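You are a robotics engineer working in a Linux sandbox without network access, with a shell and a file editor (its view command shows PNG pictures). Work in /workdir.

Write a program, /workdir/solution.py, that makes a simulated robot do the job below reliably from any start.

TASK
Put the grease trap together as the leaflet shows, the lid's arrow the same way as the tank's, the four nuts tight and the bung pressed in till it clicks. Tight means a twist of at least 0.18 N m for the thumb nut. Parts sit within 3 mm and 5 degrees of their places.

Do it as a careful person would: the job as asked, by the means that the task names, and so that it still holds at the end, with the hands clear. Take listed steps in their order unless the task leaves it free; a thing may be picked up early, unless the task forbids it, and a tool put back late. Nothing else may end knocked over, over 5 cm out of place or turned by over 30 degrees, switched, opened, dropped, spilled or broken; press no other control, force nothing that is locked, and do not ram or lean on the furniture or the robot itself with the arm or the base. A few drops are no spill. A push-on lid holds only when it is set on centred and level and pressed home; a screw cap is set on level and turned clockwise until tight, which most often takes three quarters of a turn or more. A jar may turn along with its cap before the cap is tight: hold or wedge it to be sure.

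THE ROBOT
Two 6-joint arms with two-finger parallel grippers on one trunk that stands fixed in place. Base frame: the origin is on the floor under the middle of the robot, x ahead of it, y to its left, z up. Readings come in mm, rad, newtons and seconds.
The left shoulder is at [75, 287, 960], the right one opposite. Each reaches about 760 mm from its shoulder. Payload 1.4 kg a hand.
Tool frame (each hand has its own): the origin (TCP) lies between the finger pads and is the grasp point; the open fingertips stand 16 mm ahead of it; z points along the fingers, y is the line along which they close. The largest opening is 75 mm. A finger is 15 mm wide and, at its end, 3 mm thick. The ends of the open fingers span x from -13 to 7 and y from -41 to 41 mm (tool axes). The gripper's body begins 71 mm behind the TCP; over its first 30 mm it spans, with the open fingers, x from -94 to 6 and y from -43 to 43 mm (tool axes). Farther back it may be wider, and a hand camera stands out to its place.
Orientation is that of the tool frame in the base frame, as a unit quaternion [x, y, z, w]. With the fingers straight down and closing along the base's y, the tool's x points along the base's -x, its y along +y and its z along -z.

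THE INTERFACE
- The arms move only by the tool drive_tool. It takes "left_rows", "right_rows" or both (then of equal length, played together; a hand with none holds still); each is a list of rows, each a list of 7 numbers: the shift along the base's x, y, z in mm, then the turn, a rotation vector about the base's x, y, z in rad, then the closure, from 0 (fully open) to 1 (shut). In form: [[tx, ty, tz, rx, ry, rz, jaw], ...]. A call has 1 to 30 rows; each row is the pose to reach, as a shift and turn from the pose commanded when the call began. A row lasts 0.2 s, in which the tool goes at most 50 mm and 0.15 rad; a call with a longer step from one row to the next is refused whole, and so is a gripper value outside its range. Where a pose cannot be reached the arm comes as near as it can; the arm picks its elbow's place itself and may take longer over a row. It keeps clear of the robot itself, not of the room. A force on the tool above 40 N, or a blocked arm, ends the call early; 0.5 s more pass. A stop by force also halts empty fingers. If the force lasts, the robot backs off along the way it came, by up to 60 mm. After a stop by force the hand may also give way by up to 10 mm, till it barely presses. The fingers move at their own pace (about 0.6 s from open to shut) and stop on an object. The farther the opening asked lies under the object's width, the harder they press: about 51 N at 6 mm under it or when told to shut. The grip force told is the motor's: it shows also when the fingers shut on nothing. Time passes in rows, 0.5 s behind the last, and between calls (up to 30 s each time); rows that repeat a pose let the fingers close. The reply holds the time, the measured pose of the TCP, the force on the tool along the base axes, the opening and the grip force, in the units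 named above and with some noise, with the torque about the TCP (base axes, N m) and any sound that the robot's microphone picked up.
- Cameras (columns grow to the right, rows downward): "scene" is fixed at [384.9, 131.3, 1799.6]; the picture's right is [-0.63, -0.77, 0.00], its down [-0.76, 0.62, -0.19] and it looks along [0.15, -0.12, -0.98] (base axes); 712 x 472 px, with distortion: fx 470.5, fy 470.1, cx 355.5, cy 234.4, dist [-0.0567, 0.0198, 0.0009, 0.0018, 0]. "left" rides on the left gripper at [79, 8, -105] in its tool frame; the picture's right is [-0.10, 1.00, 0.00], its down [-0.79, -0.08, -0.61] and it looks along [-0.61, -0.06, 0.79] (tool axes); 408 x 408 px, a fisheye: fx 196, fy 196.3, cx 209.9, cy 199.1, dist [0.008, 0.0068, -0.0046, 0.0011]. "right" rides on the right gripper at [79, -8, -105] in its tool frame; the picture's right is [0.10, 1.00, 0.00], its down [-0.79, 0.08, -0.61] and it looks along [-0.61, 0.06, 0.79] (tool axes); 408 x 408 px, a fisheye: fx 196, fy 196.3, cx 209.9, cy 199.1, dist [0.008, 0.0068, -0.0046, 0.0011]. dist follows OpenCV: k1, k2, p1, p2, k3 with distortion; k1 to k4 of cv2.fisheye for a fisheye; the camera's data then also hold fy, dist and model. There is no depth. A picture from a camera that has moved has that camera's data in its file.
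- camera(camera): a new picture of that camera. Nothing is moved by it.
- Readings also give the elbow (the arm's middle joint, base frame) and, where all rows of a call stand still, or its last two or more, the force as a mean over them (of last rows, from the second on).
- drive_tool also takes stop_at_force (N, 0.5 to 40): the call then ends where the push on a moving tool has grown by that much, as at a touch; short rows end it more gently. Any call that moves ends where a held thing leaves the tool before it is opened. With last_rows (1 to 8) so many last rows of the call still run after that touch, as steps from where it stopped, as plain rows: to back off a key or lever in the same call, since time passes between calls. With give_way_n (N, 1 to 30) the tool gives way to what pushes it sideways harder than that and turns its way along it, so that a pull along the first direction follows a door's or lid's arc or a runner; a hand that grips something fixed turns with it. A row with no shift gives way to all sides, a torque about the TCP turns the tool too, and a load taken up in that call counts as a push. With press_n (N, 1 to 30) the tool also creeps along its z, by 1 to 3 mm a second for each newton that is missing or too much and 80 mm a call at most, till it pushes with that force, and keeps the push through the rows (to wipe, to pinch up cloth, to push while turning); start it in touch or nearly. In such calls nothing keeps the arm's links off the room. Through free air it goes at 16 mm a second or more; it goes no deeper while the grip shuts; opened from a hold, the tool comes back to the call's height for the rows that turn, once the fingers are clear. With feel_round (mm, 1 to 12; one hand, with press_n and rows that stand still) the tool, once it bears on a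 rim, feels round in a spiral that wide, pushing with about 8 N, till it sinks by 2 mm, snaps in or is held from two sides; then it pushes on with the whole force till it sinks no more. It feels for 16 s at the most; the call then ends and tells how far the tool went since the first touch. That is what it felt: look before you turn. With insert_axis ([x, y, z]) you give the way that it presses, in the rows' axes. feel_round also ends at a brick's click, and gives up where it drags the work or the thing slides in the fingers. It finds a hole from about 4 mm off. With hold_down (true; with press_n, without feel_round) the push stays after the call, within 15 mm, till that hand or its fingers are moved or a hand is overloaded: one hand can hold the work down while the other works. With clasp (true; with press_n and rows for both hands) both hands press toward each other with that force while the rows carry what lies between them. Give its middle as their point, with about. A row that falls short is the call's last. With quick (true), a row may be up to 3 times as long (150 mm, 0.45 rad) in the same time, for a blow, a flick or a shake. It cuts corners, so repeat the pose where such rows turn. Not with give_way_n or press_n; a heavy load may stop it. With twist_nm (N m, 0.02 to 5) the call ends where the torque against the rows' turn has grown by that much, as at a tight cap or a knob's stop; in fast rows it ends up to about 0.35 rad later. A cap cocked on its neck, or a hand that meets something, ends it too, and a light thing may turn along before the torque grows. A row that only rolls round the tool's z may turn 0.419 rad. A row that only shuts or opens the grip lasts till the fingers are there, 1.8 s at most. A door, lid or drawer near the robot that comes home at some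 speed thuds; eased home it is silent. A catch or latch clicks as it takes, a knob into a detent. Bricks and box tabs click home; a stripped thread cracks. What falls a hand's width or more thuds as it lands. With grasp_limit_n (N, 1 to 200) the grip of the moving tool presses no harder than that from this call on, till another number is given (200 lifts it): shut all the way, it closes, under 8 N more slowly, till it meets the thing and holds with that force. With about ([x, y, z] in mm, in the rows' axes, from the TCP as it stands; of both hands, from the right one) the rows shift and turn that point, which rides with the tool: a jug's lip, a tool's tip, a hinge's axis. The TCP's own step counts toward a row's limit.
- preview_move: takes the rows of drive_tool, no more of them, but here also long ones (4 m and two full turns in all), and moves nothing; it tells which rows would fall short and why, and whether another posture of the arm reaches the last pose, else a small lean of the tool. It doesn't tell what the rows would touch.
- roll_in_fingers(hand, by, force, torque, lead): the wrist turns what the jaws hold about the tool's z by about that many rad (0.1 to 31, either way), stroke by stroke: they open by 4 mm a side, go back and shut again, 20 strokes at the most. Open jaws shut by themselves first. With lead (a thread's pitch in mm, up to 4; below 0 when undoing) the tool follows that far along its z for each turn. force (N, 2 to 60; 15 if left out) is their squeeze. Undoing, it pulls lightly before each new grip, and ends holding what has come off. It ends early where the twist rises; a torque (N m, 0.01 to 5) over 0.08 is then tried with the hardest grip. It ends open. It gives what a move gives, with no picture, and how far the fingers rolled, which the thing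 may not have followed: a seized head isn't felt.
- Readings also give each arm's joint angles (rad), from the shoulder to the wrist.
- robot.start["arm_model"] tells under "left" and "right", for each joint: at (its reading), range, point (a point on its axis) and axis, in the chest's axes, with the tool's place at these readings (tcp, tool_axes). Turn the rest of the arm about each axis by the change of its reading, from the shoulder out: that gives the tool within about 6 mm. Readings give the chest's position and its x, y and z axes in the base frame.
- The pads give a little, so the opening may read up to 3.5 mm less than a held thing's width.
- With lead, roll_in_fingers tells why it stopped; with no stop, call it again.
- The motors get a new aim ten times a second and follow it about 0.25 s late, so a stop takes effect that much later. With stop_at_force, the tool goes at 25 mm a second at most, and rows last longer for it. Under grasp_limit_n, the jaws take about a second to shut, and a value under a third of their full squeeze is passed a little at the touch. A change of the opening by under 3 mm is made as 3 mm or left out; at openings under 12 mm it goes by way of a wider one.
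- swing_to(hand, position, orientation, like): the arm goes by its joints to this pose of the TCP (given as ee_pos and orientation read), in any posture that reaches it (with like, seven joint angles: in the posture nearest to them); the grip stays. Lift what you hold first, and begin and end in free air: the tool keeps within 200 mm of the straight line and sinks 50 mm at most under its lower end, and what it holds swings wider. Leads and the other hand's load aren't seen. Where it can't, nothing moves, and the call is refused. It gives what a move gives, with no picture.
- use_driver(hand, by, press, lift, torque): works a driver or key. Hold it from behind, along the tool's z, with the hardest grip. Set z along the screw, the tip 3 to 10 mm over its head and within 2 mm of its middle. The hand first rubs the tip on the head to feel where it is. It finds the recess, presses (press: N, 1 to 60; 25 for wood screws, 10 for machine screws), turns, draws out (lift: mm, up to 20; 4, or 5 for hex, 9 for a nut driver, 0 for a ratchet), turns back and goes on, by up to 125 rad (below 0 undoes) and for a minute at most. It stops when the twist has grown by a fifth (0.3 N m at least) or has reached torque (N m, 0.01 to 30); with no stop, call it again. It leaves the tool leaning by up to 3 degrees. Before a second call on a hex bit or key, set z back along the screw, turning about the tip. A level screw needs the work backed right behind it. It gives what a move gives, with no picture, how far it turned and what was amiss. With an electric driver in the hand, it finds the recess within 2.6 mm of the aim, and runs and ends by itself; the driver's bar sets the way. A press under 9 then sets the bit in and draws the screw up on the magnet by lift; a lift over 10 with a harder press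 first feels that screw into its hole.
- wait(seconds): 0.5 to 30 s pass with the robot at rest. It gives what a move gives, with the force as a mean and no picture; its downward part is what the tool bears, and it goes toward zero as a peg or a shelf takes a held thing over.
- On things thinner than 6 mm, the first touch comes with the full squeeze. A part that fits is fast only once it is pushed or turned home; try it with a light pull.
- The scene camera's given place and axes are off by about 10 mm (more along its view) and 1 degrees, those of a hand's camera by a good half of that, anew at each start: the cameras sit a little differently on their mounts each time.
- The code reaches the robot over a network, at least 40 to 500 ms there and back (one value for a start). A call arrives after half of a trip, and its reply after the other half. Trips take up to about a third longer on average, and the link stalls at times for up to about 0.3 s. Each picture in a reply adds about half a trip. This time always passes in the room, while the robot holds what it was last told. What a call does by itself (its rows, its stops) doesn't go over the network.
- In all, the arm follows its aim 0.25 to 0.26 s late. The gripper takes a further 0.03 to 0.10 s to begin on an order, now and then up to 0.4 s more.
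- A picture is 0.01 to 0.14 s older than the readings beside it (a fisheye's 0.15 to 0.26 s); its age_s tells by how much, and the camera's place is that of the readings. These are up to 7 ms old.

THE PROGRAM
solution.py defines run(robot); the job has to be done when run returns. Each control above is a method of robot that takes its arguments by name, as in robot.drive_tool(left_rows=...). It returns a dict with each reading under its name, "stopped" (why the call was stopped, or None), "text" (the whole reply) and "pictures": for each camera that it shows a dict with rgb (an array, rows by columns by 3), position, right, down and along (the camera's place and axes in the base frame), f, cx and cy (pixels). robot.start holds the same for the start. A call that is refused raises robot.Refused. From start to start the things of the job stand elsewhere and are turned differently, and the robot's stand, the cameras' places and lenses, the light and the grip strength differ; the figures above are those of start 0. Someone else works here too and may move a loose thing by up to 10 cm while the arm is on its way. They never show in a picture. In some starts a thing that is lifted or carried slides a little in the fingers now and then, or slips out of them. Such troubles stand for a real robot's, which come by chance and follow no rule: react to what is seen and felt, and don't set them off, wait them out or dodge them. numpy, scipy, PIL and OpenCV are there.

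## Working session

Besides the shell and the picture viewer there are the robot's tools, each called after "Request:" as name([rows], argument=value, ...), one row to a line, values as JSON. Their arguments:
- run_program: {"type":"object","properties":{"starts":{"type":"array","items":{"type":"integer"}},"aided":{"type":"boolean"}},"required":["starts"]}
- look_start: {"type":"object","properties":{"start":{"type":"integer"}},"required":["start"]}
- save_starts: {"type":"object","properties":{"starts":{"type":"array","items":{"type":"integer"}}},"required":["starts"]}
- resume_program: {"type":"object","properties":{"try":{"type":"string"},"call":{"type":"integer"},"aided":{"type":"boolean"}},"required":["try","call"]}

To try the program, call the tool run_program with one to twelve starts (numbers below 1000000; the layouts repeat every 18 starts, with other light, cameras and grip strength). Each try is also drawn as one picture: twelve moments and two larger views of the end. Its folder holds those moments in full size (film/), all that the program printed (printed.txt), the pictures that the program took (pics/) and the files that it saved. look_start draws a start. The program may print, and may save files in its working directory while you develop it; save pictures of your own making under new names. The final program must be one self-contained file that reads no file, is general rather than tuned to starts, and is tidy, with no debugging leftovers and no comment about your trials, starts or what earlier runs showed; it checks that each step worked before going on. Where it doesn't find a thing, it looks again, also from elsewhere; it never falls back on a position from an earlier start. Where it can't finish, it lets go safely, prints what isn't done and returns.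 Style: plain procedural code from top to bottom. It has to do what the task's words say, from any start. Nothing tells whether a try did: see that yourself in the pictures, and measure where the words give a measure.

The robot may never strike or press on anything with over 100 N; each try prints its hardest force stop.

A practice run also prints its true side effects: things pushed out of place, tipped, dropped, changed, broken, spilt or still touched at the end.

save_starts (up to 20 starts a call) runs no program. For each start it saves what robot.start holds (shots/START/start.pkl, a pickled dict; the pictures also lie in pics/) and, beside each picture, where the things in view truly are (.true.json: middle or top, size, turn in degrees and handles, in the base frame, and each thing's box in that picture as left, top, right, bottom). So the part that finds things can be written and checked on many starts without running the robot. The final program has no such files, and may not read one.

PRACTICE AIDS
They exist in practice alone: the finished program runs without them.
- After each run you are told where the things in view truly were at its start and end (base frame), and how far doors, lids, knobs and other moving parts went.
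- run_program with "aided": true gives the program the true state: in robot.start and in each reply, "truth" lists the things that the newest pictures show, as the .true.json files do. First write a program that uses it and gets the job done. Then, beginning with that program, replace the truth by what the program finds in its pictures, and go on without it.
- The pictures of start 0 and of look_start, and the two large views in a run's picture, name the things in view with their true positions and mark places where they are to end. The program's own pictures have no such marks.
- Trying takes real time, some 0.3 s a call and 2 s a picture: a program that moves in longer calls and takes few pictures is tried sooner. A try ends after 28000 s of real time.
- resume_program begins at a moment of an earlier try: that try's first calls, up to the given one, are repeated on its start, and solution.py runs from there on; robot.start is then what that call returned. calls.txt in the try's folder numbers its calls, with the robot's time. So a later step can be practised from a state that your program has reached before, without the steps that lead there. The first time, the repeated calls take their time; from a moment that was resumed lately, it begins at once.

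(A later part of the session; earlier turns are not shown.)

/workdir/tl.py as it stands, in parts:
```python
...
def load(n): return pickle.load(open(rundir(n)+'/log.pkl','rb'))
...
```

```bash
cd /workdir && cat src/f_motion.py src/g_survey.py
```

```text
# ---------------------------------------------------------------- room for the hand

def solid_table(name):
    solids = SHAPES[name]["solids"]
    corners = SHAPES[name]["edges"][:, :3]
    return (np.vstack(solids), np.cumsum([0] + [len(s) for s in solids[:-1]]),
            corners.min(0) - (40, 40, 60), corners.max(0) + 60)


SOLID_TABLES = {name: solid_table(name) for name in SHAPES}
TABLE_BELOW_BOARD = 12


def obstacles(*skip):
    """The things that stand about, each with the pose that takes the base frame into its own."""
    return {name: inverse(where(name)) for name in S.parent if name not in skip and S.parent[name] not in HANDS}


def distance(points, scene):
    """How near the points come to the things of a scene or to the table; 40 stands for far."""
    nearest = min(40, points[:, 2].min() - S.table)
    for name, to_own in scene.items():
        planes, first, low, high = SOLID_TABLES[name]
        own = apply(to_own, points)
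        own = own[((own > low) & (own < high)).all(1)]
        if len(own):
            depth = np.maximum.reduceat(own @ planes[:, :3].T + planes[:, 3], first, axis=1)
            nearest = min(nearest, depth.min())
    return nearest


def fingers_at(opening):
    one = FINGER_POINTS + (0, opening / 2, 0)
    return np.vstack([one, one * (1, -1, 1)])


def hand_points(hand):
    """Points on the hand and on what it holds, in the tool's frame."""
    name = held_by(hand)
    load = [apply(local_pose(name), SHAPES[name]["edges"][::3, :3])] if name else []
    return np.vstack([fingers_at(S.opening[hand]), BODY_POINTS, *load])


def reach_margin(hand, tool):
    """Positive if the arm reaches the pose with room to spare; roughly in mm."""
    q, stretch = true_joints(hand, tool)
    q = q - S.x[SLOTS[hand, "offset"]]
    wrist = apply(tool, (-44, 0, -166.3)) - shoulder(hand)
    return min(505 - stretch, stretch - 130, 200 * (np.minimum(q - JOINT_LOW, JOINT_HIGH - q).min() - .07),
               np.hypot(wrist[0], wrist[1]) - 130)


def leaned_into_reach(hand, tool):
    """The pose itself, or else the pose leaned about the TCP as little as the arm needs."""
    across = np.cross(unit((tool[:3, 3] - shoulder(hand)) * (1, 1, 0)), UP)
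    for degrees in sorted(np.arange(-60, 61, 1.5), key=abs):
        leaned = pose(tool[:3, 3], nudge(np.r_[0, 0, 0, across * degrees * DEG])[:3, :3] @ tool[:3, :3])
        if reach_margin(hand, leaned) >= -4:
            return leaned
    raise Trouble(f"the {hand} arm does not reach {tool[:3, 3].round()}")


def raised(tool, height):
    return pose(height * UP) @ tool


# ---------------------------------------------------------------- moving

def wanted_joints(hand, tool):
    """The readings that the joints will have when the tool truly is at the pose."""
    q = true_joints(hand, tool)[0]
    return q - joint_error(hand, q - S.x[SLOTS[hand, "offset"]], S.x, 0)


def closure(opening):
    return float(np.clip(1 - opening / FULL_OPENING, 0, 1))


def drive(hand, commands, jaws=None, **options):
    """Sends one row for each commanded set of joint angles, and more where the steps are too long."""
    jaws = [S.jaw[hand]] * len(commands) if jaws is None else jaws
    steps, last, pace = [], arm_joints(hand, S.aim[hand])[0], 3 if options.get("quick") else 1
    for q, jaw in zip(commands, jaws):
        q = np.clip(q, JOINT_LOW + (.01, .01, .3, .01, .01, .01), JOINT_HIGH - .01)
        gap = between(arm_chain(hand, last)[0], arm_chain(hand, q)[0])
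        size = max(np.linalg.norm(gap[:3]) / 44, np.linalg.norm(gap[3:]) / .135, abs(q - last).max() / .25)
        count = int(size / pace) + 1
        steps += [(arm_chain(hand, last + (q - last) * k / count)[0], jaw) for k in range(1, count + 1)]
        last = q
    while steps:
        start, rows = S.aim[hand], []
        while steps and len(rows) < 30 and np.linalg.norm(between(start, steps[0][0])[3:]) < 2.8:
            aim, jaw = steps.pop(0)
            shift, turn = aim[:3, 3] - start[:3, 3], turn_vector(aim[:3, :3] @ start[:3, :3].T)
            rows.append([float(v) for v in (*shift, *turn, jaw)])
        try:
            reply = S.robot.drive_tool(**{hand + "_rows": rows}, **options)
        except S.robot.Refused as refusal:
            raise Trouble(f"a move was refused: {refusal}")
        S.aim[hand], S.jaw[hand] = aim, jaw
        take_reply(reply)
        if reply["stopped"]:
            S.aim[hand] = arm_chain(hand, S.q[hand])[0]
            raise Trouble(f"the {hand} arm was stopped: {reply['stopped']}")


def lead(hand, q, force=None, at=None):
    """How far the command must lie beyond the joints q to bear the load and push with a force (N)."""
    torque = -load_torque(hand, q)
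    if force is not None:
        torque = torque + arm_jacobian(hand, q, at)[:3].T @ force / 1000
    return torque / STIFFNESS


def line(start, end, step):
    """Poses from start (left out) to end, with steps of at most `step` mm at the fingers or the wrist."""
    shift, turn = end[:3, 3] - start[:3, 3], turn_vector(end[:3, :3] @ start[:3, :3].T)
    count = int(max(np.linalg.norm(shift), 300 * np.linalg.norm(turn)) / step) + 1
    return [pose(start[:3, 3] + shift * f, nudge(np.r_[0, 0, 0, turn * f])[:3, :3] @ start[:3, :3])
            for f in np.arange(1, count + 1) / count]


def commands_along(hand, poses, start=None):
    """Joint commands that lead each joint by its friction in the way that it is going."""
    q = S.q[hand] if start is None else start
    drag = np.clip(trailing(hand) / FRICTION, -1, 1) * (start is None)
    commands = []
    for tool in poses:
        q, before = wanted_joints(hand, tool), q
        drag = np.clip(drag + (q - before) / .003, -1, 1)
        commands.append(q + lead(hand, q) + (.9 * FRICTION - S.x[SLOTS[hand, "backlash"]]) * drag)
    return commands


def move(hand, tool, step=20, opening=None):
    """Goes straight to a pose, easing in at the end."""
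    if opening is not None:
        S.jaw[hand] = closure(opening)
    poses = line(where(hand), tool, step)
    if len(poses) > 1:
        poses[-1:] = line(poses[-2], tool, step * .55)
    drive(hand, commands_along(hand, poses))


def miss(hand, tool, point=(0, 0, 0)):
    """How far a point of the tool is from where the pose would have it: level, in height, in angle."""
    now = where(hand)
    gap = apply(tool, point) - apply(now, point)
    return np.hypot(gap[0], gap[1]), abs(gap[2]), np.linalg.norm(between(now, tool)[3:])


def settle(hand, tool, level=1., height=2., angle=.02, point=(0, 0, 0), tries=4):
    """Corrects the joints, against their friction, till a point of the tool is near enough to its aim."""
    for _ in range(tries):
        if (np.array(miss(hand, tool, point)) <= (level, height, angle)).all():
            return True
        q, now = S.q[hand], where(hand)
        trust = 1 / np.array([level, level, height, angle, angle, angle])
        gap = np.r_[apply(tool, point) - apply(now, point), turn_vector(tool[:3, :3] @ now[:3, :3].T)] * trust
        J = arm_jacobian(hand, q, apply(now, point)) * trust[:, None]
        need = np.linalg.solve(J.T @ J + np.diag(1 / np.array([.02, .012, .012, .03, .03, .03]) ** 2), J.T @ gap)
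        way = np.sign(need)
        lag, slack = trailing(hand), S.x[SLOTS[hand, "backlash"]] * (S.way[hand] - way)
        drag = np.where(abs(need) > .001, way * np.clip(way * lag, .8 * FRICTION, 2.5 * FRICTION) + slack, .8 * lag)
        drive(hand, [q + need + lead(hand, q) + drag])
    return bool((np.array(miss(hand, tool, point)) <= (level, height, angle)).all())


def arc(hand, start, end, step):
    """Poses from start to end that swing round the arm's base."""
    centre = shoulder(hand) * (1, 1, 0)
    a, b = (heading(M[:3, 3] - centre) for M in (start, end))
    flat = [pose(R=rot_z(-angle)) @ pose(-centre) @ M for angle, M in ((a, start), (b, end))]
    rolls = [SIDE[hand] * arm_joints(hand, M)[0][5] for M in (start, end)]
    flat = [M @ pose(R=rot_z(roll)) for M, roll in zip(flat, rolls)]
    span = max(np.linalg.norm(end[:3, 3] - start[:3, 3]), 300 * np.linalg.norm(between(start, end)[3:]),
               300 * abs(rolls[1] - rolls[0]))
    count, turn = int(span / step) + 1, between(*flat)[3:]
    return [pose(centre, rot_z(a + f * (b - a)))
            @ pose(flat[0][:3, 3] * (1 - f) + flat[1][:3, 3] * f, flat[0][:3, :3])
            @ nudge(np.r_[0, 0, 0, turn * f]) @ pose(R=rot_z(-rolls[0] * (1 - f) - rolls[1] * f))
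            for f in np.arange(1, count + 1) / count]


def travel(hand, tool, opening=None, step=30):
    """Goes to a pose by the lowest way, up, across and down, that leaves room around hand and load."""
    start, scene, points = where(hand), obstacles(), hand_points(hand)
    if opening is not None:
        points = np.vstack([points, fingers_at(opening)])
    for rise in range(0, 261, 20):
        top = min(start[2, 3], tool[2, 3]) + rise
        a, b = (raised(M, max(top - M[2, 3], 0)) for M in (start, tool))
        across = [leaned_into_reach(hand, M) for M in arc(hand, a, b, step)]
        room = [distance(apply(M, points), scene) for M in across]
        ends = [distance(apply(M, points), scene) - 3 for M in (start, tool)]
        gone = [np.array([np.linalg.norm(between(end, M) * (1, 1, 1, 150, 150, 150)) for M in across])
                for end in (a, b)]
        if (room >= np.minimum(28, np.minimum(ends[0] + .4 * gone[0], ends[1] + .4 * gone[1]))).all():
            break
    else:
        raise Trouble(f"no free way for the {hand} hand")
    up = line(start, a, step * .7) if a[2, 3] > start[2, 3] + 1 else []
    down = line(b, tool, step * .7) if b[2, 3] > tool[2, 3] + 1 else []
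    poses = [leaned_into_reach(hand, M) for M in up] + across + [leaned_into_reach(hand, M) for M in down]
    if len(poses) > 1:
        poses[-1:] = line(poses[-2], poses[-1], step * .4)
    jaws = [S.jaw[hand] if opening is None or k < len(up) else closure(opening) for k in range(len(poses))]
    drive(hand, commands_along(hand, poses), jaws)


def set_jaws(hand, opening, force=None):
    """Opens or shuts the fingers where the hand stands."""
    options = {} if force is None else {"grasp_limit_n": force}
    drive(hand, [arm_joints(hand, S.aim[hand])[0]] * 2, [closure(opening)] * 2, **options)


# ---------------------------------------------------------------- finding the kit

def begin(robot):
    S.robot, S.x, S.cov = robot, np.zeros(6 * len(SLOTS)), np.zeros((6 * len(SLOTS),) * 2)
    S.q, S.way, S.opening, S.aim, S.read, S.mount, S.parent = {}, {}, {}, {}, {}, {}, {}
    S.finger_looks, S.working, S.oriented = {hand: 0 for hand in HANDS}, None, []
    S.source, S.drawn_from, S.nut_on = {}, {}, {}
    take_reply(robot.start)
    S.jaw = {hand: closure(S.opening[hand]) for hand in HANDS}
    pictures = {camera: {**picture, "camera": camera} for camera, picture in robot.start["pictures"].items()}
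    S.base = {"scene": camera_pose(pictures["scene"])}
    reset_slot("scene", (8, 8, 15, .015, .015, .015))
    for hand in HANDS:
        for what, sigma in ARM_SIGMA.items():
            reset_slot((hand, what), sigma)
        S.x[SLOTS[hand, "backlash"]] = -.001
        S.base[hand] = S.mount[hand] = inverse(S.aim[hand]) @ camera_pose(pictures[hand])
        see_fingers(pictures[hand])
    return pictures["scene"]


def colour_maps(picture):
    """How red, orange, yellow and blue each pixel is, from 0 to 1, whatever the light."""
    r, g, b = np.moveaxis(np.log(cv2.GaussianBlur(picture["rgb"], (0, 0), .7).astype(np.float32) + 12), 2, 0)
    warm, cool = r - g - np.median(r - g), g - b - np.median(g - b)
    maps = {RED: (warm - 1.3 * abs(cool) - .15) / .25, ORANGE: np.minimum(warm - .15, cool - .25) / .15,
            YELLOW: (cool - 1.5 * abs(warm - .1) - .3) / .25, BLUE: np.minimum(-warm - .1, -cool - .15) / .15}
    return {colour: np.clip(m, 0, 1) for colour, m in maps.items()}


def kit_shape(places):
    return joined(SHAPES["board"], *[placed(M, SHAPES[name]) for name, M in places.items()])


def see_kit(picture):
    """Gets a camera's bearings from the board and all that stands on it, taken as one shape."""
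    to_board = inverse(where("board"))
    places = {name: to_board @ where(name) for name in BOARD_PLACE if S.parent[name] not in HANDS}
    return see(picture, "board", kit_shape(places), skip=["board", *places], least=.6)


def board_guesses(picture, height):
    """Poses of the board that put the coloured parts on the picture's coloured patches, best first."""
    maps, to_camera, cell = colour_maps(picture), inverse(camera_at("scene")), 5
    x, y = np.meshgrid(np.arange(-100, 1200, cell), np.arange(-1000, 1000, cell), indexing="ij")
    spots = [(RED, nut, (0, 0, 16)) for nut in NUTS] + [
        (ORANGE, "bung", (0, 0, 16)), (YELLOW, "lid", (-40, -45, 6)), (YELLOW, "lid", (40, -45, 6)),
        (YELLOW, "weir", (0, 0, 60)), (BLUE, "baffle", (0, -35, 75)), (BLUE, "baffle", (0, 35, 75))]
    layers = []
    for colour, name, point in spots:
        spot = apply(BOARD_PLACE[name], point)
        uv = project(picture, apply(to_camera, np.stack([x, y, np.full(x.shape, height + spot[2])], -1)))
        layer = cv2.remap(cv2.dilate(maps[colour], np.ones((3, 3))), uv.astype(np.float32), None, cv2.INTER_LINEAR)
        layers.append((spot, cv2.GaussianBlur(layer, (0, 0), 1.2)))
    guesses = []
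    for yaw in np.arange(0, 360, 2) * DEG:
        total = 0
        for spot, layer in layers:
            shift = rot_z(yaw) @ spot / cell
            total = total + cv2.warpAffine(layer, np.array([[1, 0, -shift[1]], [0, 1, -shift[0]]]), layer.shape[::-1])
        k = np.argmax(total)
        guesses.append((total.flat[k], pose((x.flat[k], y.flat[k], height), rot_z(yaw))))
    best = []
    for score, M in sorted(guesses, key=lambda guess: -guess[0]):
        if all(np.linalg.norm(between(M, other) * (1, 1, 1, 0, 0, 300)) > 60 for other in best):
            best.append(M)
    return best[:3]


def find_board(picture):
    """Finds the board with its parts in a picture of the scene camera."""
    kit, sigma, fits = kit_shape(BOARD_PLACE), (12, 12, 20, .1 * DEG, .1 * DEG, 2.5 * DEG), []
    for guess in board_guesses(picture, 750):
        put("board", None, guess, sigma)
        fit = try_fit(picture, "board", kit)[0]
        fits += [(fit["score"], guess)] if fit else []
    if not fits:
        return False
    put("board", None, max(fits, key=lambda fit: fit[0])[1], sigma)
    if not see(picture, "board", kit, least=.5):
        return False
    for name, place in BOARD_PLACE.items():
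        put(name, "board", where("board") @ place)
    S.table = where("board")[2, 3] - TABLE_BELOW_BOARD
    return True



# ---------------------------------------------------------------- finding a thing that is not where it was

ROUND = ["pipe", "bung", *NUTS]
GOOD_MATCH = .7


def ground(point):
    """The height of the board, or else of the table, under a point."""
    x, y, _ = apply(inverse(where("board")), point)
    on_board = abs(x) < 360 and abs(y) < 140
    return apply(where("board"), (x, y, 0 if on_board else -TABLE_BELOW_BOARD))[2]


def edge_layer(picture, x, y, z):
    """The picture's colour gradients as they would lie on a level plane."""
    X = apply(inverse(camera_at(picture["camera"])), np.stack([x, y, np.full(x.shape, z)], -1))
    uv = project(picture, X)
    flat = cv2.remap(picture["rgb"], uv.astype(np.float32), None, cv2.INTER_LINEAR).astype(np.float32)
    inside = in_picture(picture, X, uv)[..., None]
    return [cv2.Sobel(flat, -1, *order) / 8 * inside for order in ((0, 1), (1, 0))]


def edge_response(layer, angle, colour):
    """Where the layer has an edge that faces the given way, from 0 to 1."""
    c, s = np.cos(angle), np.sin(angle)
    across, along = c * layer[0] + s * layer[1], c * layer[1] - s * layer[0]
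    e = np.maximum(-across @ colour, 0) if any(colour) else np.linalg.norm(across, axis=2)
    e = np.maximum(e - np.linalg.norm(along, axis=2), 0).astype(np.float32)
    return cv2.dilate(e * e / (e * e + 5 ** 2), np.ones((3, 3)))


def scan(picture, name, radius):
    """Upright poses round the last known place that put the thing's upper edges on edges of the picture."""
    edges = SHAPES[name]["edges"]
    edges = edges[edges[:, 8] > .9]
    edges = edges[::len(edges) // 90 + 1]
    centre, size, cell = where(name)[:3, 3], np.hypot(edges[:, 0], edges[:, 1]).max(), 2
    inner, border = int(radius / cell), int(size / cell) + 2
    x, y = centre[:2, None, None] + cell * np.mgrid[-inner - border:inner + border, -inner - border:inner + border]
    turns = heading(where(name)[:3, 0]) + (np.zeros(1) if name in ROUND else np.arange(-90 * DEG, 90 * DEG, 5 / size))
    guesses = []
    for height in {round(ground(centre + (*corner, 0))) for corner in circle(radius, sides=8)} | {round(ground(centre))}:
        layers, responses = {z: edge_layer(picture, x, y, height + z) for z in set(edges[:, 2].round())}, {}
        best, best_turn = np.zeros((2, 2 * inner, 2 * inner))
        for turn in turns:
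            total = 0
            for e in placed(pose(R=rot_z(turn)), shape([edges]))["edges"]:
                key = round(e[2]), round(heading(e[9:12]) / (15 * DEG)) % 24, tuple(e[16:19])
                if key not in responses:
                    responses[key] = edge_response(layers[key[0]], key[1] * 15 * DEG, key[2])
                i, j = border + np.rint(e[:2] / cell).astype(int)
                total = total + responses[key][i:i + 2 * inner, j:j + 2 * inner]
            best_turn[total > best], best = turn, np.maximum(best, total)
        best = cv2.GaussianBlur(best, (0, 0), .7)
        for i, j in np.argwhere((best == cv2.dilate(best, np.ones((7, 7)))) & (best > .3 * len(edges))):
            spot = (x[i + border, j + border], y[i + border, j + border], height)
            guesses.append((best[i, j], pose(spot, rot_z(best_turn[i, j]))))
    scene, points = obstacles(name, *riders(name)), edges[:, :3] * (1, 1, .7)
    guesses = [M for _, M in sorted(guesses, key=lambda guess: -guess[0])[:40] if abs(ground(M[:3, 3]) - M[2, 3]) < 4]
    return [M for M in guesses if distance(apply(M, points), scene) > 3][:6]


def riders(name):
    return [other for other, parent in S.parent.items() if parent == name]


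def search(picture, name, radius, rival=None):
    """Searches a picture for a thing round its last known place, and notes it where it fits better than the rival."""
    least, lowest = (max(GOOD_MATCH, rival["match"] + .1), rival["score"]) if rival else (GOOD_MATCH, 0)
    known, sigma, trials = (S.parent[name], S.base[name], S.x.copy(), S.cov.copy()), (3, 3, .7, .005, .005, .04), []
    for guess in [] if name in SLOT_X else scan(picture, name, radius):
        put(name, "board", guess, sigma)
        fit = try_fit(picture, name)[0]
        log("  guess", name, guess[:3, 3], heading(guess[:3, 0]) / DEG, *((fit["count"], float(fit["match"]), float(fit["score"])) if fit else ()))  #dev
        if fit and fit["match"] > least and fit["score"] > lowest and fit["count"] > 11:
            trials.append((fit["score"], guess))
        S.parent[name], S.base[name], S.x, S.cov = known[0], known[1], known[2].copy(), known[3].copy()
    if trials:
        put(name, "board", max(trials, key=lambda trial: trial[0])[1], sigma)
        see(picture, name)
    return bool(trials)


def find(picture, name):
    """Like see, but a thing that fits poorly where it was is searched for round there."""
    fit = try_fit(picture, name)[0]
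    if (not fit or fit["match"] < GOOD_MATCH) and S.parent[name] == "board" and search(picture, name, 130, fit):
        return True
    return see(picture, name)


def seek(hand, name):
    """Looks for a thing from above, from several places, and last with the scene camera."""
    centre = where(name)[:3, 3] * (1, 1, 0) + (S.table + 270) * UP
    bearing = heading(centre - shoulder(hand))
    for shift, turn in [((-40, 0), 0), ((-60, 90), -.5), ((-60, -90), .5), ((-160, 0), 0), (None, 0)]:
        if shift is None:
            park(hand)
            picture = snapshot("scene")
        else:
            spot = centre + rot_z(bearing) @ (*shift, 0)
            outward = (spot - shoulder(hand)) * (1, 1, 0)
            spot += unit(outward) * (np.clip(np.linalg.norm(outward), 250, 560) - np.linalg.norm(outward))
            travel(hand, leaned_into_reach(hand, pose(spot, tool_axes(bearing + turn, 30 * DEG))))
            picture = snapshot(hand)
        see_kit(picture)
        if name != "tank":
            find(picture, "tank")
        if see(picture, name, least=GOOD_MATCH - .1 * (name in SLOT_X)) or search(picture, name, 160 if shift else 300):
            return
    raise Trouble(f"the {name} is not to be seen")
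```

```bash
cd /workdir && cat src/b_shapes.py src/c_vision.py; cat dev/x1.py; cat build.py; ls dev
```

```text
# ---------------------------------------------------------------- shapes
# A shape has edge samples, to be found in pictures, and convex solids, which hide and obstruct.
# Sample columns: point, tangent, normals of both faces, widths of both faces, length, kind, colour.

SHARP, SMOOTH, PRINTED = 0, 1, 2
ANY, RED, ORANGE = (0, 0, 0), (1, -.6, -.4), (.8, 0, -.8)
YELLOW, BLUE, DARK = (.5, .5, -1), (-1, 0, 1), (-.58, -.58, -.58)


def edge(a, b, n1, n2, w1, w2, kind, colour):
    length = np.linalg.norm(b - a)
    count = int(length / 2.03) + 1
    points = a + np.outer((np.arange(count) + .5) / count, b - a)
    rest = np.r_[(b - a) / length, n1, n2, w1, w2, length / count, kind, colour]
    return np.hstack([points, np.tile(rest, (count, 1))])


def rectangle(x0, x1, y0, y1, radius=0):
    corners = []
    for k, (x, y) in enumerate([(x1 - radius, y1 - radius), (x0 + radius, y1 - radius),
                                (x0 + radius, y0 + radius), (x1 - radius, y0 + radius)]):
        for a in (k + np.linspace(0, 1, 6 if radius else 1)) * np.pi / 2:
            corners.append((x + radius * np.cos(a), y + radius * np.sin(a)))
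    return np.array(corners)


def circle(radius, x=0, y=0, sides=28):
    a = np.arange(sides) * 2 * np.pi / sides
    return np.c_[x + radius * np.cos(a), y + radius * np.sin(a)]


def outline_edges(outline, z0, z1, colour=ANY, top=True, bottom=True, upright=True, rim=99):
    """Edges of an upright prism; a clockwise outline is a hole, and z0 == z1 is a printed mark."""
    ring = np.c_[outline, np.zeros(len(outline))]
    along = np.roll(ring, -1, 0) - ring
    size = np.linalg.norm(along, axis=1)
    out = np.cross(unit(along), UP)
    rim = min(rim, np.ptp(outline, axis=0).min())
    parts = []
    for k, a in enumerate(ring):
        b = a + along[k]
        if top:
            kind = PRINTED if z0 == z1 else SHARP
            parts.append(edge(a + z1 * UP, b + z1 * UP, UP, out[k], rim, z1 - z0, kind, colour))
        if bottom and z1 > z0:
            parts.append(edge(a + z0 * UP, b + z0 * UP, -UP, out[k], rim, z1 - z0, SHARP, colour))
        if upright and z1 > z0:
            kind = SMOOTH if out[k] @ out[k - 1] > .8 else SHARP
            parts.append(edge(a + z0 * UP, a + z1 * UP, out[k - 1], out[k], size[k - 1], size[k], kind, colour))
    return np.vstack(parts)


def hull(points):
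    planes = ConvexHull(points).equations
    return planes[np.unique(planes.round(4), axis=0, return_index=True)[1]]


def block(outline, z0, z1):
    return hull([(x, y, z) for x, y in outline for z in (z0, z1)])


def shape(edges=(), solids=()):
    return {"edges": np.vstack([np.zeros((0, 19)), *edges]), "solids": list(solids)}


def prism(outline, z0, z1, colour=ANY, **which):
    return shape([outline_edges(outline, z0, z1, colour, **which)],
                 [block(outline[::2] if len(outline) > 20 else outline, z0, z1)])


def mark(outline, z, colour=ANY):
    return shape([outline_edges(outline, z, z, colour)])


def rim(outline, z0, z1, width=99):
    return shape([outline_edges(outline[::-1], z0, z1, bottom=False, upright=False, rim=width)])


def walls(x0, y0, x1, y1, z0, z1):
    """Four solids that leave the middle, 2 * x0 by 2 * y0, free."""
    return shape(solids=[block(rectangle(*r), z0, z1) for r in
                         [(x0, x1, -y1, y1), (-x1, -x0, -y1, y1), (-x1, x1, y0, y1), (-x1, x1, -y1, -y0)]])


def plate(height, colour=ANY):
    """A thin plate; its corners count several times, as they alone show its height when it is seen edge-on."""
    part = prism(rectangle(-1.5, 1.5, -60.8, 60.8), 0, height, colour)
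    edges = part["edges"]
    corners = edges[abs(edges[:, 3]) > .9] * np.r_[0, np.ones(13), 2, np.ones(4)]
    return shape([edges, *[corners] * 3], part["solids"])


def placed(M, part):
    edges, R = part["edges"].copy(), M[:3, :3]
    edges[:, :12] = (edges[:, :12].reshape(-1, 3) @ R.T).reshape(-1, 12)
    edges[:, :3] += M[:3, 3]
    return shape([edges], [planes @ inverse(M) for planes in part["solids"]])


def joined(*parts):
    return shape([p["edges"] for p in parts], [s for p in parts for s in p["solids"]])


# ---------------------------------------------------------------- edges in pictures

def camera_pose(picture):
    u, _, v = np.linalg.svd(np.column_stack([picture["right"], picture["down"], picture["along"]]))
    return pose(picture["position"], u @ v)


def project(picture, X):
    """Pixels of points given in the camera's frame."""
    k = picture["dist"]
    if picture.get("model") == "fisheye":
        r = np.hypot(X[..., 0], X[..., 1]) + 1e-9
        t = np.arctan2(r, X[..., 2])
        s = t * np.polyval([k[3], k[2], k[1], k[0], 1], t * t) / r
        x, y = X[..., 0] * s, X[..., 1] * s
    else:
        a, b = X[..., 0] / X[..., 2], X[..., 1] / X[..., 2]
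        r2 = a * a + b * b
        s = np.polyval([k[4], k[1], k[0], 1], r2)
        x = a * s + 2 * k[2] * a * b + k[3] * (r2 + 2 * a * a)
        y = b * s + k[2] * (r2 + 2 * b * b) + 2 * k[3] * a * b
    return np.stack([picture["cx"] + picture["f"] * x, picture["cy"] + picture["fy"] * y], -1)


def hidden(points, solids, margin):
    """Which points (camera frame) lie behind one of the solids, grown by the margin."""
    if not solids or not len(points):
        return np.zeros(len(points), bool)
    planes = np.vstack(solids)
    first = np.cumsum([0] + [len(s) for s in solids[:-1]])
    slope = points @ planes[:, :3].T + 1e-9
    t = (margin - planes[:, 3]) / slope
    enter = np.maximum.reduceat(np.where(slope < 0, t, 0), first, axis=1)
    leave = np.minimum.reduceat(np.where(slope > 0, t, 1), first, axis=1)
    return (enter < leave).any(1)


def in_picture(picture, X, uv, border=6):
    height, width = picture["rgb"].shape[:2]
    inside = (uv > border).all(-1) & (uv < (width - border, height - border)).all(-1)
    if picture.get("model") == "fisheye":
        return inside & (np.hypot(uv[..., 0] - picture["cx"], uv[..., 1] - picture["cy"]) < 1.09 * picture["f"])
    return inside & (X[..., 2] > 0)


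def visible_samples(picture, part, M, blockers, spacing=3.):
    """The samples of a shape at pose M (camera frame) that should show, about `spacing` pixels apart."""
    seen = placed(M, part)
    e = seen["edges"]
    X, kind = e[:, :3], e[:, 15]
    sight, scale = -unit(X), picture["f"] / np.linalg.norm(X, axis=1)
    face1, face2 = (sight * e[:, 6:9]).sum(1), (sight * e[:, 9:12]).sum(1)
    contour = np.where(kind == PRINTED, face1 > .08, face1 * face2 < 0)
    crease = (kind == SHARP) & (np.minimum(face1 * e[:, 12], face2 * e[:, 13]) * scale > 2.5)
    uv = project(picture, X)
    step = (project(picture, X + .1 * e[:, 3:6]) - uv) * 10
    pixels = np.linalg.norm(step, axis=1) * e[:, 14]
    ids = np.flatnonzero((contour | crease) & in_picture(picture, X, uv))
    ids = ids[np.diff(np.floor(np.cumsum(pixels[ids]) / spacing), prepend=0) > 0]
    ids = ids[~hidden(X[ids], seen["solids"], -.25)]
    ids = ids[~hidden(X[ids], blockers, 0)]
    normal = unit(step[ids]) @ [[0, 1], [-1, 0]]
    outward = np.where(kind[ids, None] == PRINTED, 0, e[ids, 6:9]) + e[ids, 9:12]
    normal *= np.sign(((project(picture, X[ids] + .1 * outward) - uv[ids]) * normal).sum(1) + 1e-12)[:, None]
    jacobian = np.stack([((project(picture, apply(M @ nudge(d), part["edges"][ids, :3])) - uv[ids]) * normal).sum(1)
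                         for d in np.eye(6) * 1e-4], 1) * 1e4
    return {"ids": ids, "uv": uv[ids], "normal": normal, "jacobian": jacobian,
            "colour": e[ids, 16:19] * contour[ids, None], "weight": np.where(contour[ids], 1, .6)}


def edge_peaks(picture, samples, reach):
    """Offsets (pixels) and strengths of the edges that cross each sample's normal."""
    if "float" not in picture:
        picture["float"] = picture["rgb"].astype(np.float32)
    r = np.arange(-reach - 3, reach + 3.01, .5)
    normal = samples["normal"][:, None]
    line = samples["uv"][:, None] + r[:, None] * normal
    profile = 0
    for k in (-1.6, -.55, .55, 1.6):
        at = (line + k * normal @ [[0, 1], [-1, 0]]).astype(np.float32)
        profile = profile + cv2.remap(picture["float"], at, None, cv2.INTER_LINEAR, borderMode=cv2.BORDER_REPLICATE) / 4
    slope = gaussian_filter1d(profile, 1.3, axis=1, order=1) * 2
    signed = np.maximum(-(slope * samples["colour"][:, None]).sum(2), 0)
    e = np.where(samples["colour"].any(1)[:, None], signed, np.linalg.norm(slope, axis=2))
    before, here, after = e[:, 5:-7], e[:, 6:-6], e[:, 7:-5]
    peak = (here > before) & (here >= after)
    offset = r[6:-6] + np.where(peak, .25 * (after - before) / (2 * here - before - after + 1e-6), 0)
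    strongest = cv2.dilate(e, np.ones((1, 17), np.uint8))[:, 6:-6]
    strength = peak * here ** 2 / (here ** 2 + 5. ** 2) * np.sqrt(here / (strongest + 1e-6))
    order = np.argsort(-strength, axis=1)[:, :3 + reach // 2]
    return np.take_along_axis(offset, order, 1), np.take_along_axis(strength, order, 1)


def edge_odds(offset, strength, shift, blur, reach):
    """How much likelier than clutter each peak is for a sample that lies `shift` along its normal."""
    clutter = (strength.sum(-1, keepdims=True) + 1) / (2 * reach + 6)
    return strength * np.exp(-.5 * ((offset - shift) / blur) ** 2) / (2.5 * blur * clutter)


def search_edges(picture, samples, mean, cov):
    """Tries many nudges around the expected one and gives the best few that differ."""
    J = samples["jacobian"]
    spread = np.sqrt(np.quantile(((J @ cov) * J).sum(1), .97))
    reach = int(np.clip(3.5 * spread + 3, 5, 60))
    offset, strength = edge_peaks(picture, samples, reach)
    grid = np.arange(-reach, reach + .01, .5)
    prior, metric, worth = np.linalg.inv(cov), J.T @ J / len(J), min(.3, 60 / len(J))
    tries = mean + np.vstack([np.zeros(6), RANDOM.multivariate_normal(np.zeros(6), 1.5 * cov, 3000)])
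    blur = max(spread / 4, 1.2)
    for level in range(12):
        odds = edge_odds(offset[:, None], strength[:, None], grid[None, :, None], blur, reach).sum(2)
        table = np.pad(np.log(.4 + odds) * samples["weight"][:, None], ((0, 0), (1, 1)), constant_values=-.5)
        cells = np.clip(np.rint(2 * (tries @ J.T + reach)).astype(int) + 1, 0, len(grid) + 1)
        score = worth * table[np.arange(len(J)), cells].sum(1) - .5 * (((tries - mean) @ prior) * (tries - mean)).sum(1)
        order, best = np.argsort(-score)[:600], []
        while len(order) and len(best) < 12:
            best.append(tries[order[0]])
            apart = tries[order] - best[-1]
            order = order[((apart @ metric) * apart).sum(1) > (1.2 * blur) ** 2]
        if blur <= 1.2 and level >= 2:
            break
        local = np.linalg.inv(prior + metric / (.6 * blur) ** 2)
        steps = RANDOM.multivariate_normal(np.zeros(6), local, 120) * np.linspace(0, 1.3, 120)[:, None]
        tries = (np.array(best)[:, None] + steps).reshape(-1, 6)
        blur = max(blur * .75, 1.2)
    return best[:4]


def refine_edges(picture, part, expected, M, prior, blockers):
    """Settles the pose M on the nearest edges; None if too little of the shape shows."""
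    for blurs in ((1.6, 1.3, 1.1, 1.), (.9, .8, .7, .7, .7)):
        samples = visible_samples(picture, part, M, blockers)
        J, step = samples["jacobian"], np.zeros(6)
        if len(J) < 8:
            return None
        offset, strength = edge_peaks(picture, samples, 5)
        worth, away = min(.3, 60 / len(J)), between(expected, M)
        for blur in blurs:
            odds = edge_odds(offset, strength, (J @ step)[:, None], blur, 5)
            match = odds.sum(1) / (.4 + odds.sum(1))
            target = (odds * offset).sum(1) / (odds.sum(1) + 1e-9)
            weight = match * samples["weight"] * worth / .5 ** 2
            information = (J.T * weight) @ J
            pull = (J.T * weight) @ target
            step = np.linalg.solve(information + prior, pull - prior @ away)
        M = M @ nudge(step)
    away = between(expected, M)
    return {"pose": M, "information": information, "pull": pull - information @ step, "count": len(J),
            "match": np.average(match, weights=samples["weight"]), "samples": samples,
            "residual": target - J @ step, "matches": match,
            "score": worth * np.log(.4 + odds.sum(1)) @ samples["weight"] - .5 * away @ prior @ away}


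def fit_shape(picture, part, expected, cov, blockers):
    """Finds a shape near its expected pose (camera frame); cov is that of a nudge in its own axes."""
    samples = visible_samples(picture, part, expected, blockers, 4.)
    if len(samples["ids"]) < 8:
        return None
    prior = np.linalg.inv(cov)
    fits = [refine_edges(picture, part, expected, expected @ nudge(v), prior, blockers)
            for v in search_edges(picture, samples, np.zeros(6), cov)]
    return max(filter(None, fits), key=lambda fit: fit["score"], default=None)

def main(robot):
    resumed(robot); hand='left'; name='screen'
    start=where(hand); foot=where(name)[:3,3]
    away=unit(start[:3,1]*(1,1,0)*np.sign(start[2,1]))
    N=8; push=2.3; pull=0
    def st(tag):
        now=where(hand); d=apply(now,PAD)-apply(start,PAD); snapshot('scene'); t=truth_of(name)
        log(tag,'drift %.1f rise %.1f push %.1f pull %.1f'%(d@away,d[2],push,pull),t['centre'],t['tilt'],*rd(hand)); return d@away,d[2]
    drive(hand,pressing(hand,[start]*2,[away*push*.3]*2,[foot]*2),[1,1],grasp_limit_n=N)
    drift,rise=st('shut')
    for k in range(12):
        push-=.1*drift
        tool=raised(start,rise+(8 if k else 0))
        drive(hand,pressing(hand,[tool]*2,[away*push+pull*UP]*2,[foot+rise*UP]*2))
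        before=rise; drift,rise=st('lift')
        if k and rise<before+3: pull+=1
        if S.opening[hand]<5: break
    set_jaws(hand,0,HARDEST); st('hard')
run=main
"""build.py final | build.py dev/x.py [run call]"""
import sys,glob,base64,zlib
src=''.join(open(f).read() for f in sorted(glob.glob('/workdir/src/[a-z]_*.py')))
if sys.argv[1]=='final':
    src=''.join(l for l in src.splitlines(True) if not l.rstrip().endswith('#dev'))
else:
    src+=open('/workdir/dev/wrap.py').read()+open(sys.argv[1]).read()
    if len(sys.argv)>2:
        d=glob.glob('/workdir/runs/%s*'%sys.argv[2])[0];print(d)
        src+='\nRESUME=(%d,%r)\n'%(int(sys.argv[3]),base64.b64encode(zlib.compress(open(d+'/ck_%s.pkl'%sys.argv[3],'rb').read())).decode())
    src+='\nrun=_dev_run(run)\n'
open('/workdir/solution.py','w').write(src);compile(src,'s','exec')
b1.py
common.py
full.py
l1.py
l2.py
n1.py
n2.py
n3.py
n4.py
n5.py
n6.py
p1.py
stop.py
t1.py
wrap.py
x1.py
```

```bash
cd /workdir && cat dev/wrap.py dev/full.py dev/stop.py lg.sh lib.py show.py; ls runs | tail -12
```

```text
# ================================================================ development harness (not in the final program)
import pickle as _pk, time as _time, copy as _copy, traceback as _tb, base64 as _b64, zlib as _zl
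np.set_printoptions(precision=1, suppress=True, linewidth=220)
DEV = dict(n=0, truth=None, pics=[], calls=[], t0=_time.time())
def _state(): return _copy.deepcopy({k: v for k, v in vars(S).items() if not k.startswith('__') and k not in ('robot', 'picture', 'reply')})
class _Proxy:
    def __init__(s, r): s.r = r; s.start = r.start; s.Refused = r.Refused
    def __getattr__(s, name):
        f = getattr(s.r, name)
        def call(**k):
            out = f(**k); DEV['n'] += 1
            if out.get('truth') and name == 'camera': DEV['truth'] = out['truth']
            if name == 'camera':
                DEV['pics'].append(dict(n=DEV['n'], cam=k['camera'], pic={a: b for a, b in out['pictures'][k['camera']].items() if a != 'rgb'}, png=cv2.imencode('.png', out['pictures'][k['camera']]['rgb'])[1], state=_state(), truth=out.get('truth'), fits=[], note=DEV.get('note')))
            else:
                DEV['calls'].append(dict(n=DEV['n'], name=name, k=k, out={a: b for a, b in out.items() if a not in ('pictures', 'truth')}, note=DEV.get('note')))
                for l in out['text'].split('\n'):
                    if not any(l.startswith(p) for p in ('time_s', 'left_', 'right_', 'chest', 'left joints allow', 'right joints allow')) and l.strip(): log('!!', l[:260])
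            return out
        return call
_lines = []
def log(*a):
    s = '[%d] ' % DEV['n'] + ' '.join(('%.2f' % x) if isinstance(x, float) else str(x) for x in a); _lines.append(s)
    open('dev.txt', 'a').write(s + '\n')
_tf0 = try_fit
def try_fit(picture, name, *a, **k):
    fit, seen, H = _tf0(picture, name, *a, **k)
    if DEV['pics']: DEV['pics'][-1]['fits'].append(dict(name=name, seen=seen, **({k: fit[k] for k in ('pose', 'match', 'count', 'matches', 'information', 'score')} | {'uv': fit['samples']['uv']} if fit else {})))
    return fit, seen, H
_see0 = see
def see(picture, name, *a, **k):
    before = inverse(camera_at(picture['camera'])) @ where(name)
    r = _see0(picture, name, *a, **k)
    f = DEV['pics'][-1]['fits'][-1] if DEV['pics'] and DEV['pics'][-1]['fits'] else {}
    log('  see', picture['camera'], name, r, *((f['count'], float(f['match'])) if 'count' in f else ()), between(before, inverse(camera_at(picture['camera'])) @ where(name)) * [1, 1, 1, 57.3, 57.3, 57.3])
    return r
_TN = dict(tank='tank', screen='screen', baffle='baffle', weir='weir', strainer='strainer', pipe='pipe', lid='lid', bung='bung', nut='nut')
_HH = dict(tank=66, screen=45, baffle=46, weir=36, strainer=46, pipe=40, lid=16, bung=12.5, nut=9)
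def truth_of(name):
    key = name.split()[0]; c = [t for t in DEV['truth'] or [] if key in t['name'] and 'leaflet' not in t['name']]
    if not c: return None
    p = apply(where(name), (0, 0, _HH[key]))
    return min(c, key=lambda t: np.linalg.norm(np.array(t['centre']) - p))
def tell(name):
    """truth and belief, both in the tank's frame"""
    t, k = truth_of(name), truth_of('tank') or DEV.get('tank')
    if t is None or k is None: return log('  truth', name, 'not shown')
    DEV['tank'] = k; W = pose(k['centre'][:2] + [752], rot_z(k['yaw'] * DEG)); M = inverse(where('tank')) @ where(name)
    log('  truth', name, apply(inverse(W), t['centre']) - (0, 0, _HH[name.split()[0]]), 'yaw', t['yaw'] - k['yaw'], 'tilt', t['tilt'], '| belief', apply(M, (0, 0, _HH[name.split()[0]])) - (0, 0, _HH[name.split()[0]]), 'yaw %.1f tilt %.1f' % (heading(M[:3, 0]) / DEG, np.arccos(min(M[2, 2], 1)) / DEG))
def checkpoint(label):
    DEV['note'] = label; log('== ' + label, 't=%.0f real=%.0f' % (S.reply['time_s'], _time.time() - DEV['t0']))
    _pk.dump(_state(), open('ck_%d.pkl' % DEV['n'], 'wb'))
RESUME = None
def resumed(robot):
    if RESUME is None: return False
    for k, v in _pk.loads(_zl.decompress(_b64.b64decode(RESUME[1]))).items(): setattr(S, k, v)
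    S.robot = robot; DEV['n'] = RESUME[0]; take_reply(robot.wait(seconds=.5)); return True
def _dev_run(main):
    def run(robot):
        robot = _Proxy(robot); DEV['truth'] = robot.start.get('truth')
        try: main(robot)
        except BaseException as e:
            log('EXC', _tb.format_exc()[-1500:]); print('EXC', repr(e))
        log('end real=%.0f' % (_time.time() - DEV['t0']))
        _pk.dump(dict(pics=DEV['pics'], calls=DEV['calls']), open('log.pkl', 'wb'))
    return run
def rd(hand): 
    r=S.reply;return 'F',np.array(r[hand+'_contact_force']),'T',np.array(r[hand+'_wrist_torque'])*100,'open',r[hand+'_opening'],'grip',r[hand+'_finger_force'],'lag',trailing(hand)*1e3
def rel(name,to='tank'):
    M=inverse(where(to))@where(name);return M[:3,3],'tilt',np.arctan2(M[:2,2],M[2,2])/DEG
_att0=attempt
def attempt(what,*a):
    S.step=what; r=_att0(what,*a)
    if DEV.get('stop')==what: raise SystemExit
    return r
_ck0=checkpoint
def checkpoint(label):
    S.done=label.startswith('done '); _ck0(label)
    DEV['nt']=DEV.get('nt',0)+label.startswith('trouble')
    if DEV.get('stop')==label or DEV['nt']>=DEV.get('troubles',99): raise SystemExit
def resumed_at(robot,steps):
    if not resumed(robot): return 0
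    return [s[0] for s in steps].index(S.step)+S.done
_begin0=begin
def begin(robot): return _begin0(robot) if RESUME is None else None
DEV['troubles']=3
DEV['troubles']=2;DEV['stop']='strainer'
#!/bin/bash
# lg.sh run from to [pattern-to-drop]
awk -v a=$2 -v b=$3 '{n=substr($1,2)+0} n>=a && n<=b' $(ls -d /workdir/runs/$1 /workdir/runs/$1* 2>/dev/null | head -1)/dev.txt | grep -v "${4:-  see}" | sed 's/np.float64//g; s/array//g; s/  */ /g' | cut -c1-${W:-210}
import glob as _g, sys as _s
for _f in sorted(_g.glob('/workdir/src/[a-y]_*.py')): exec(compile(open(_f).read(),_f,'exec'))
from tl import load,sheet,rundir
def draw(pic,items,s=2,gamma=.75,crop=None):
    im=cv2.resize((255*(pic['rgb']/255.)**gamma).astype(np.uint8),None,fx=s,fy=s,interpolation=cv2.INTER_CUBIC)
    for uv,col in items:
        for i,p in enumerate(uv):
            c=col if isinstance(col,tuple) else ((0,255,0) if col[i]>.5 else (255,0,0))
            cv2.circle(im,tuple(int(v*16) for v in (p+.5)*s-.5),10 if s<4 else 16,c,-1,cv2.LINE_AA,4)
    if crop: im=im[crop[1]*s:(crop[1]+crop[3])*s,crop[0]*s:(crop[0]+crop[2])*s]
    return im
def truth_pose(l,name,k=0,z=752.):
    t=[t for t in l['truth'] if name in t['name']][k]
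    return pose(t['centre'][:2]+[z],rot_z(t['yaw']*DEG))
def adj(M):
    R,p=M[:3,:3],M[:3,3];A=np.zeros((6,6));A[:3,:3]=A[3:,3:]=R;A[:3,3:]=np.cross(p,R.T).T;return A
def ortho(pic,M,o,ex,ey,w,h,s):
    a,b=np.meshgrid(np.arange(0,w,1/s),np.arange(0,h,1/s))
    P=np.array(o)+a[...,None]*np.array(ex)+b[...,None]*np.array(ey)
    uv=project(pic,apply(M,P)).astype(np.float32)
    return cv2.remap(pic['rgb'],uv[...,0],uv[...,1],cv2.INTER_CUBIC)
import pickle
from tl import plot
def logof(d): return pickle.load(open(_g.glob('/workdir/runs/%s*'%d)[0]+'/log.pkl','rb'))
def restore(p):
    for k,v in pickle.loads(pickle.dumps(p['state'])).items(): setattr(S,k,v)
    pic=dict(p['pic']);pic['rgb']=cv2.imdecode(p['png'],1);pic['camera']=p['cam'];return pic
class _Fake:
    def __init__(s,n): s.start=pickle.load(open('/workdir/shots/%d/start.pkl'%n,'rb'))
LAY=pickle.load(open('/workdir/lay.pkl','rb'))
def ideal(n):
    global see_fingers
    f=see_fingers;see_fingers=lambda p:None
    begin(_Fake(n));see_fingers=f
    put('board',None,LAY[n]@inverse(BOARD_PLACE['tank']))
    for name,place in BOARD_PLACE.items(): put(name,'board',where('board')@place)
    S.table=740
def log(*a): print(*[('%.2f'%x) if isinstance(x,float) else x for x in a])
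def tell(*a): pass
"""show.py run n1 n2 ... [crop=x,y,w,h] [s=2] [raw=1]"""
from lib import *
import sys
L=logof(sys.argv[1]);ns=[int(a) for a in sys.argv[2:] if '=' not in a];o=dict(a.split('=') for a in sys.argv[2:] if '=' in a)
crop=eval(o['crop']) if 'crop' in o else None;s=int(o.get('s',1 if crop is None else 3));ims=[];lab=[]
for p in L['pics']:
    if p['n'] in ns or not ns:
        pic=restore(p);ims.append(draw(pic,[] if 'raw' in o else [(f['uv'],f['matches']) for f in p['fits'] if 'uv' in f],s,crop=crop));lab.append(p['n'])
sheet(ims,int(o.get('cols',min(len(ims),max(1,1700//ims[0].shape[1])))),labels=lab)
024_start11
025_start11
026_start11
027_start14
027_start6
028_start14
028_start6
029_start14
029_start6
030_start1
030_start14
031_start14
```

View /workdir/start0/pics/000_scene.png

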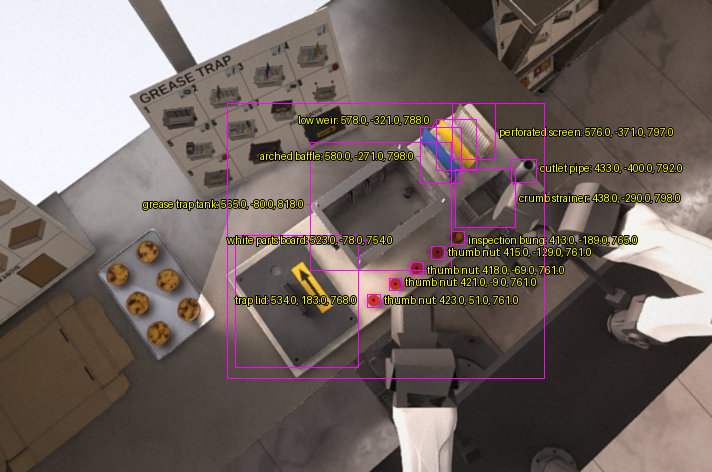

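```bash
cd /workdir && ls shots/14/pics runs/031_start14; ./lg.sh 031_start14 0 100 | head -60; cat runs/031_start14/calls.txt | tail -20 | cut -c1-400; cat shots/14/pics/*scene*.true.json | python3 -c "
import json,sys
for t in json.load(sys.stdin): print(t)
" | cut -c1-250
```

```text
runs/031_start14:
calls.txt
dev.txt
film
film.png
log.pkl
pics
printed.txt
solution.py

shots/14/pics:
000_left.json
000_left.png
000_left.true.json
000_right.json
000_right.png
000_right.true.json
000_scene.json
000_scene.png
000_scene.true.json
[20] shut drift 0.5 rise 0.8 push 2.3 pull 0.0 [721.0, 238.0, 797.0] 4 F [-6. 0.9 -0.1] T [-1. -5. 4.] open 25.10 grip 0.00 lag [ 4.3 -3.3 -4.7 1.2 -0.9 8.6]
[22] lift drift 2.8 rise 2.0 push 2.3 pull 0.0 [720.0, 239.0, 797.0] 3 F [-2.5 2.1 -0.9] T [11. 2. -8.] open 19.90 grip 5.20 lag [ 13.3 -22.5 -1.7 -34. -17.6 25.6]
[24] lift drift -2.5 rise 3.7 push 2.0 pull 0.0 [718.0, 240.0, 797.0] 2 F [-0.7 0.8 -0.5] T [13. 11. -1.] open 15.90 grip 11.00 lag [ 6.9 -29.7 -11.2 -49.8 -20. 20.5]
[26] lift drift -3.4 rise 4.2 push 2.2 pull 1.0 [717.0, 240.0, 797.0] 3 F [ 3.4 1.2 -1.5] T [10. 21. -2.] open 15.40 grip 9.70 lag [ 14. -28.8 -15.3 -70.8 -34.9 23.8]
[28] lift drift -2.9 rise 4.6 push 2.6 pull 2.0 [717.0, 240.0, 797.0] 3 F [-3.6 2.5 -3.5] T [13. 11. 0.] open 15.40 grip 8.30 lag [ 14.1 -43. -36.1 -83. -38.3 27.1]
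[30] lift drift -1.5 rise 10.2 push 2.8 pull 3.0 [718.0, 240.0, 801.0] 2 F [ 8.2 1.1 -4.6] T [25. 38. 2.] open 15.80 grip 10.50 lag [ 15.7 -49.7 -28.9 -129.8 -41.5 32.8]
[32] lift drift -1.8 rise 10.5 push 3.0 pull 3.0 [718.0, 240.0, 802.0] 3 F [-1.4 1.6 -4.4] T [16. 17. 0.] open 15.40 grip 8.80 lag [ 15.7 -58.7 -29.9 -112. -44.4 28.9]
[33] !! stops so far: 1
[33] !! stopped in row 2 (left hand): the arm was blocked; the commanded pose is now the measured one
[33] EXC Traceback (most recent call last):
 File "solution.py", line 1927, in run
 try: main(robot)
 ~~~~^^^^^^^
 File "solution.py", line 1965, in main
 drive(hand,pressing(hand,[tool]*2,[away*push+pull*UP]*2,[foot+rise*UP]*2))
 ~~~~~^^^^^^^^^^^^^^^^^^^^^^^^^^^^^^^^^^^^^^^^^^^^^^^^^^^^^^^^^^^^^^^^^^^^^
 File "solution.py", line 842, in drive
 raise Trouble(f"the {hand} arm was stopped: {reply['stopped']}")
<run_path>.Trouble: the left arm was stopped: stopped in row 2 (left hand): the arm was blocked; the commanded pose is now the measured one

[33] end real=16
14 26.6 s drive_tool
15 26.8 s camera
16 28.0 s drive_tool
17 29.0 s drive_tool
18 30.2 s wait
19 31.6 s drive_tool
20 31.8 s camera
21 33.1 s drive_tool
22 33.3 s camera
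23 35.0 s drive_tool
24 35.3 s camera
25 36.5 s drive_tool
26 36.7 s camera
27 38.0 s drive_tool
28 38.2 s camera
29 39.5 s drive_tool
30 39.8 s camera
31 41.0 s drive_tool
32 41.2 s camera
33 43.0 s drive_tool
time_s
things
```

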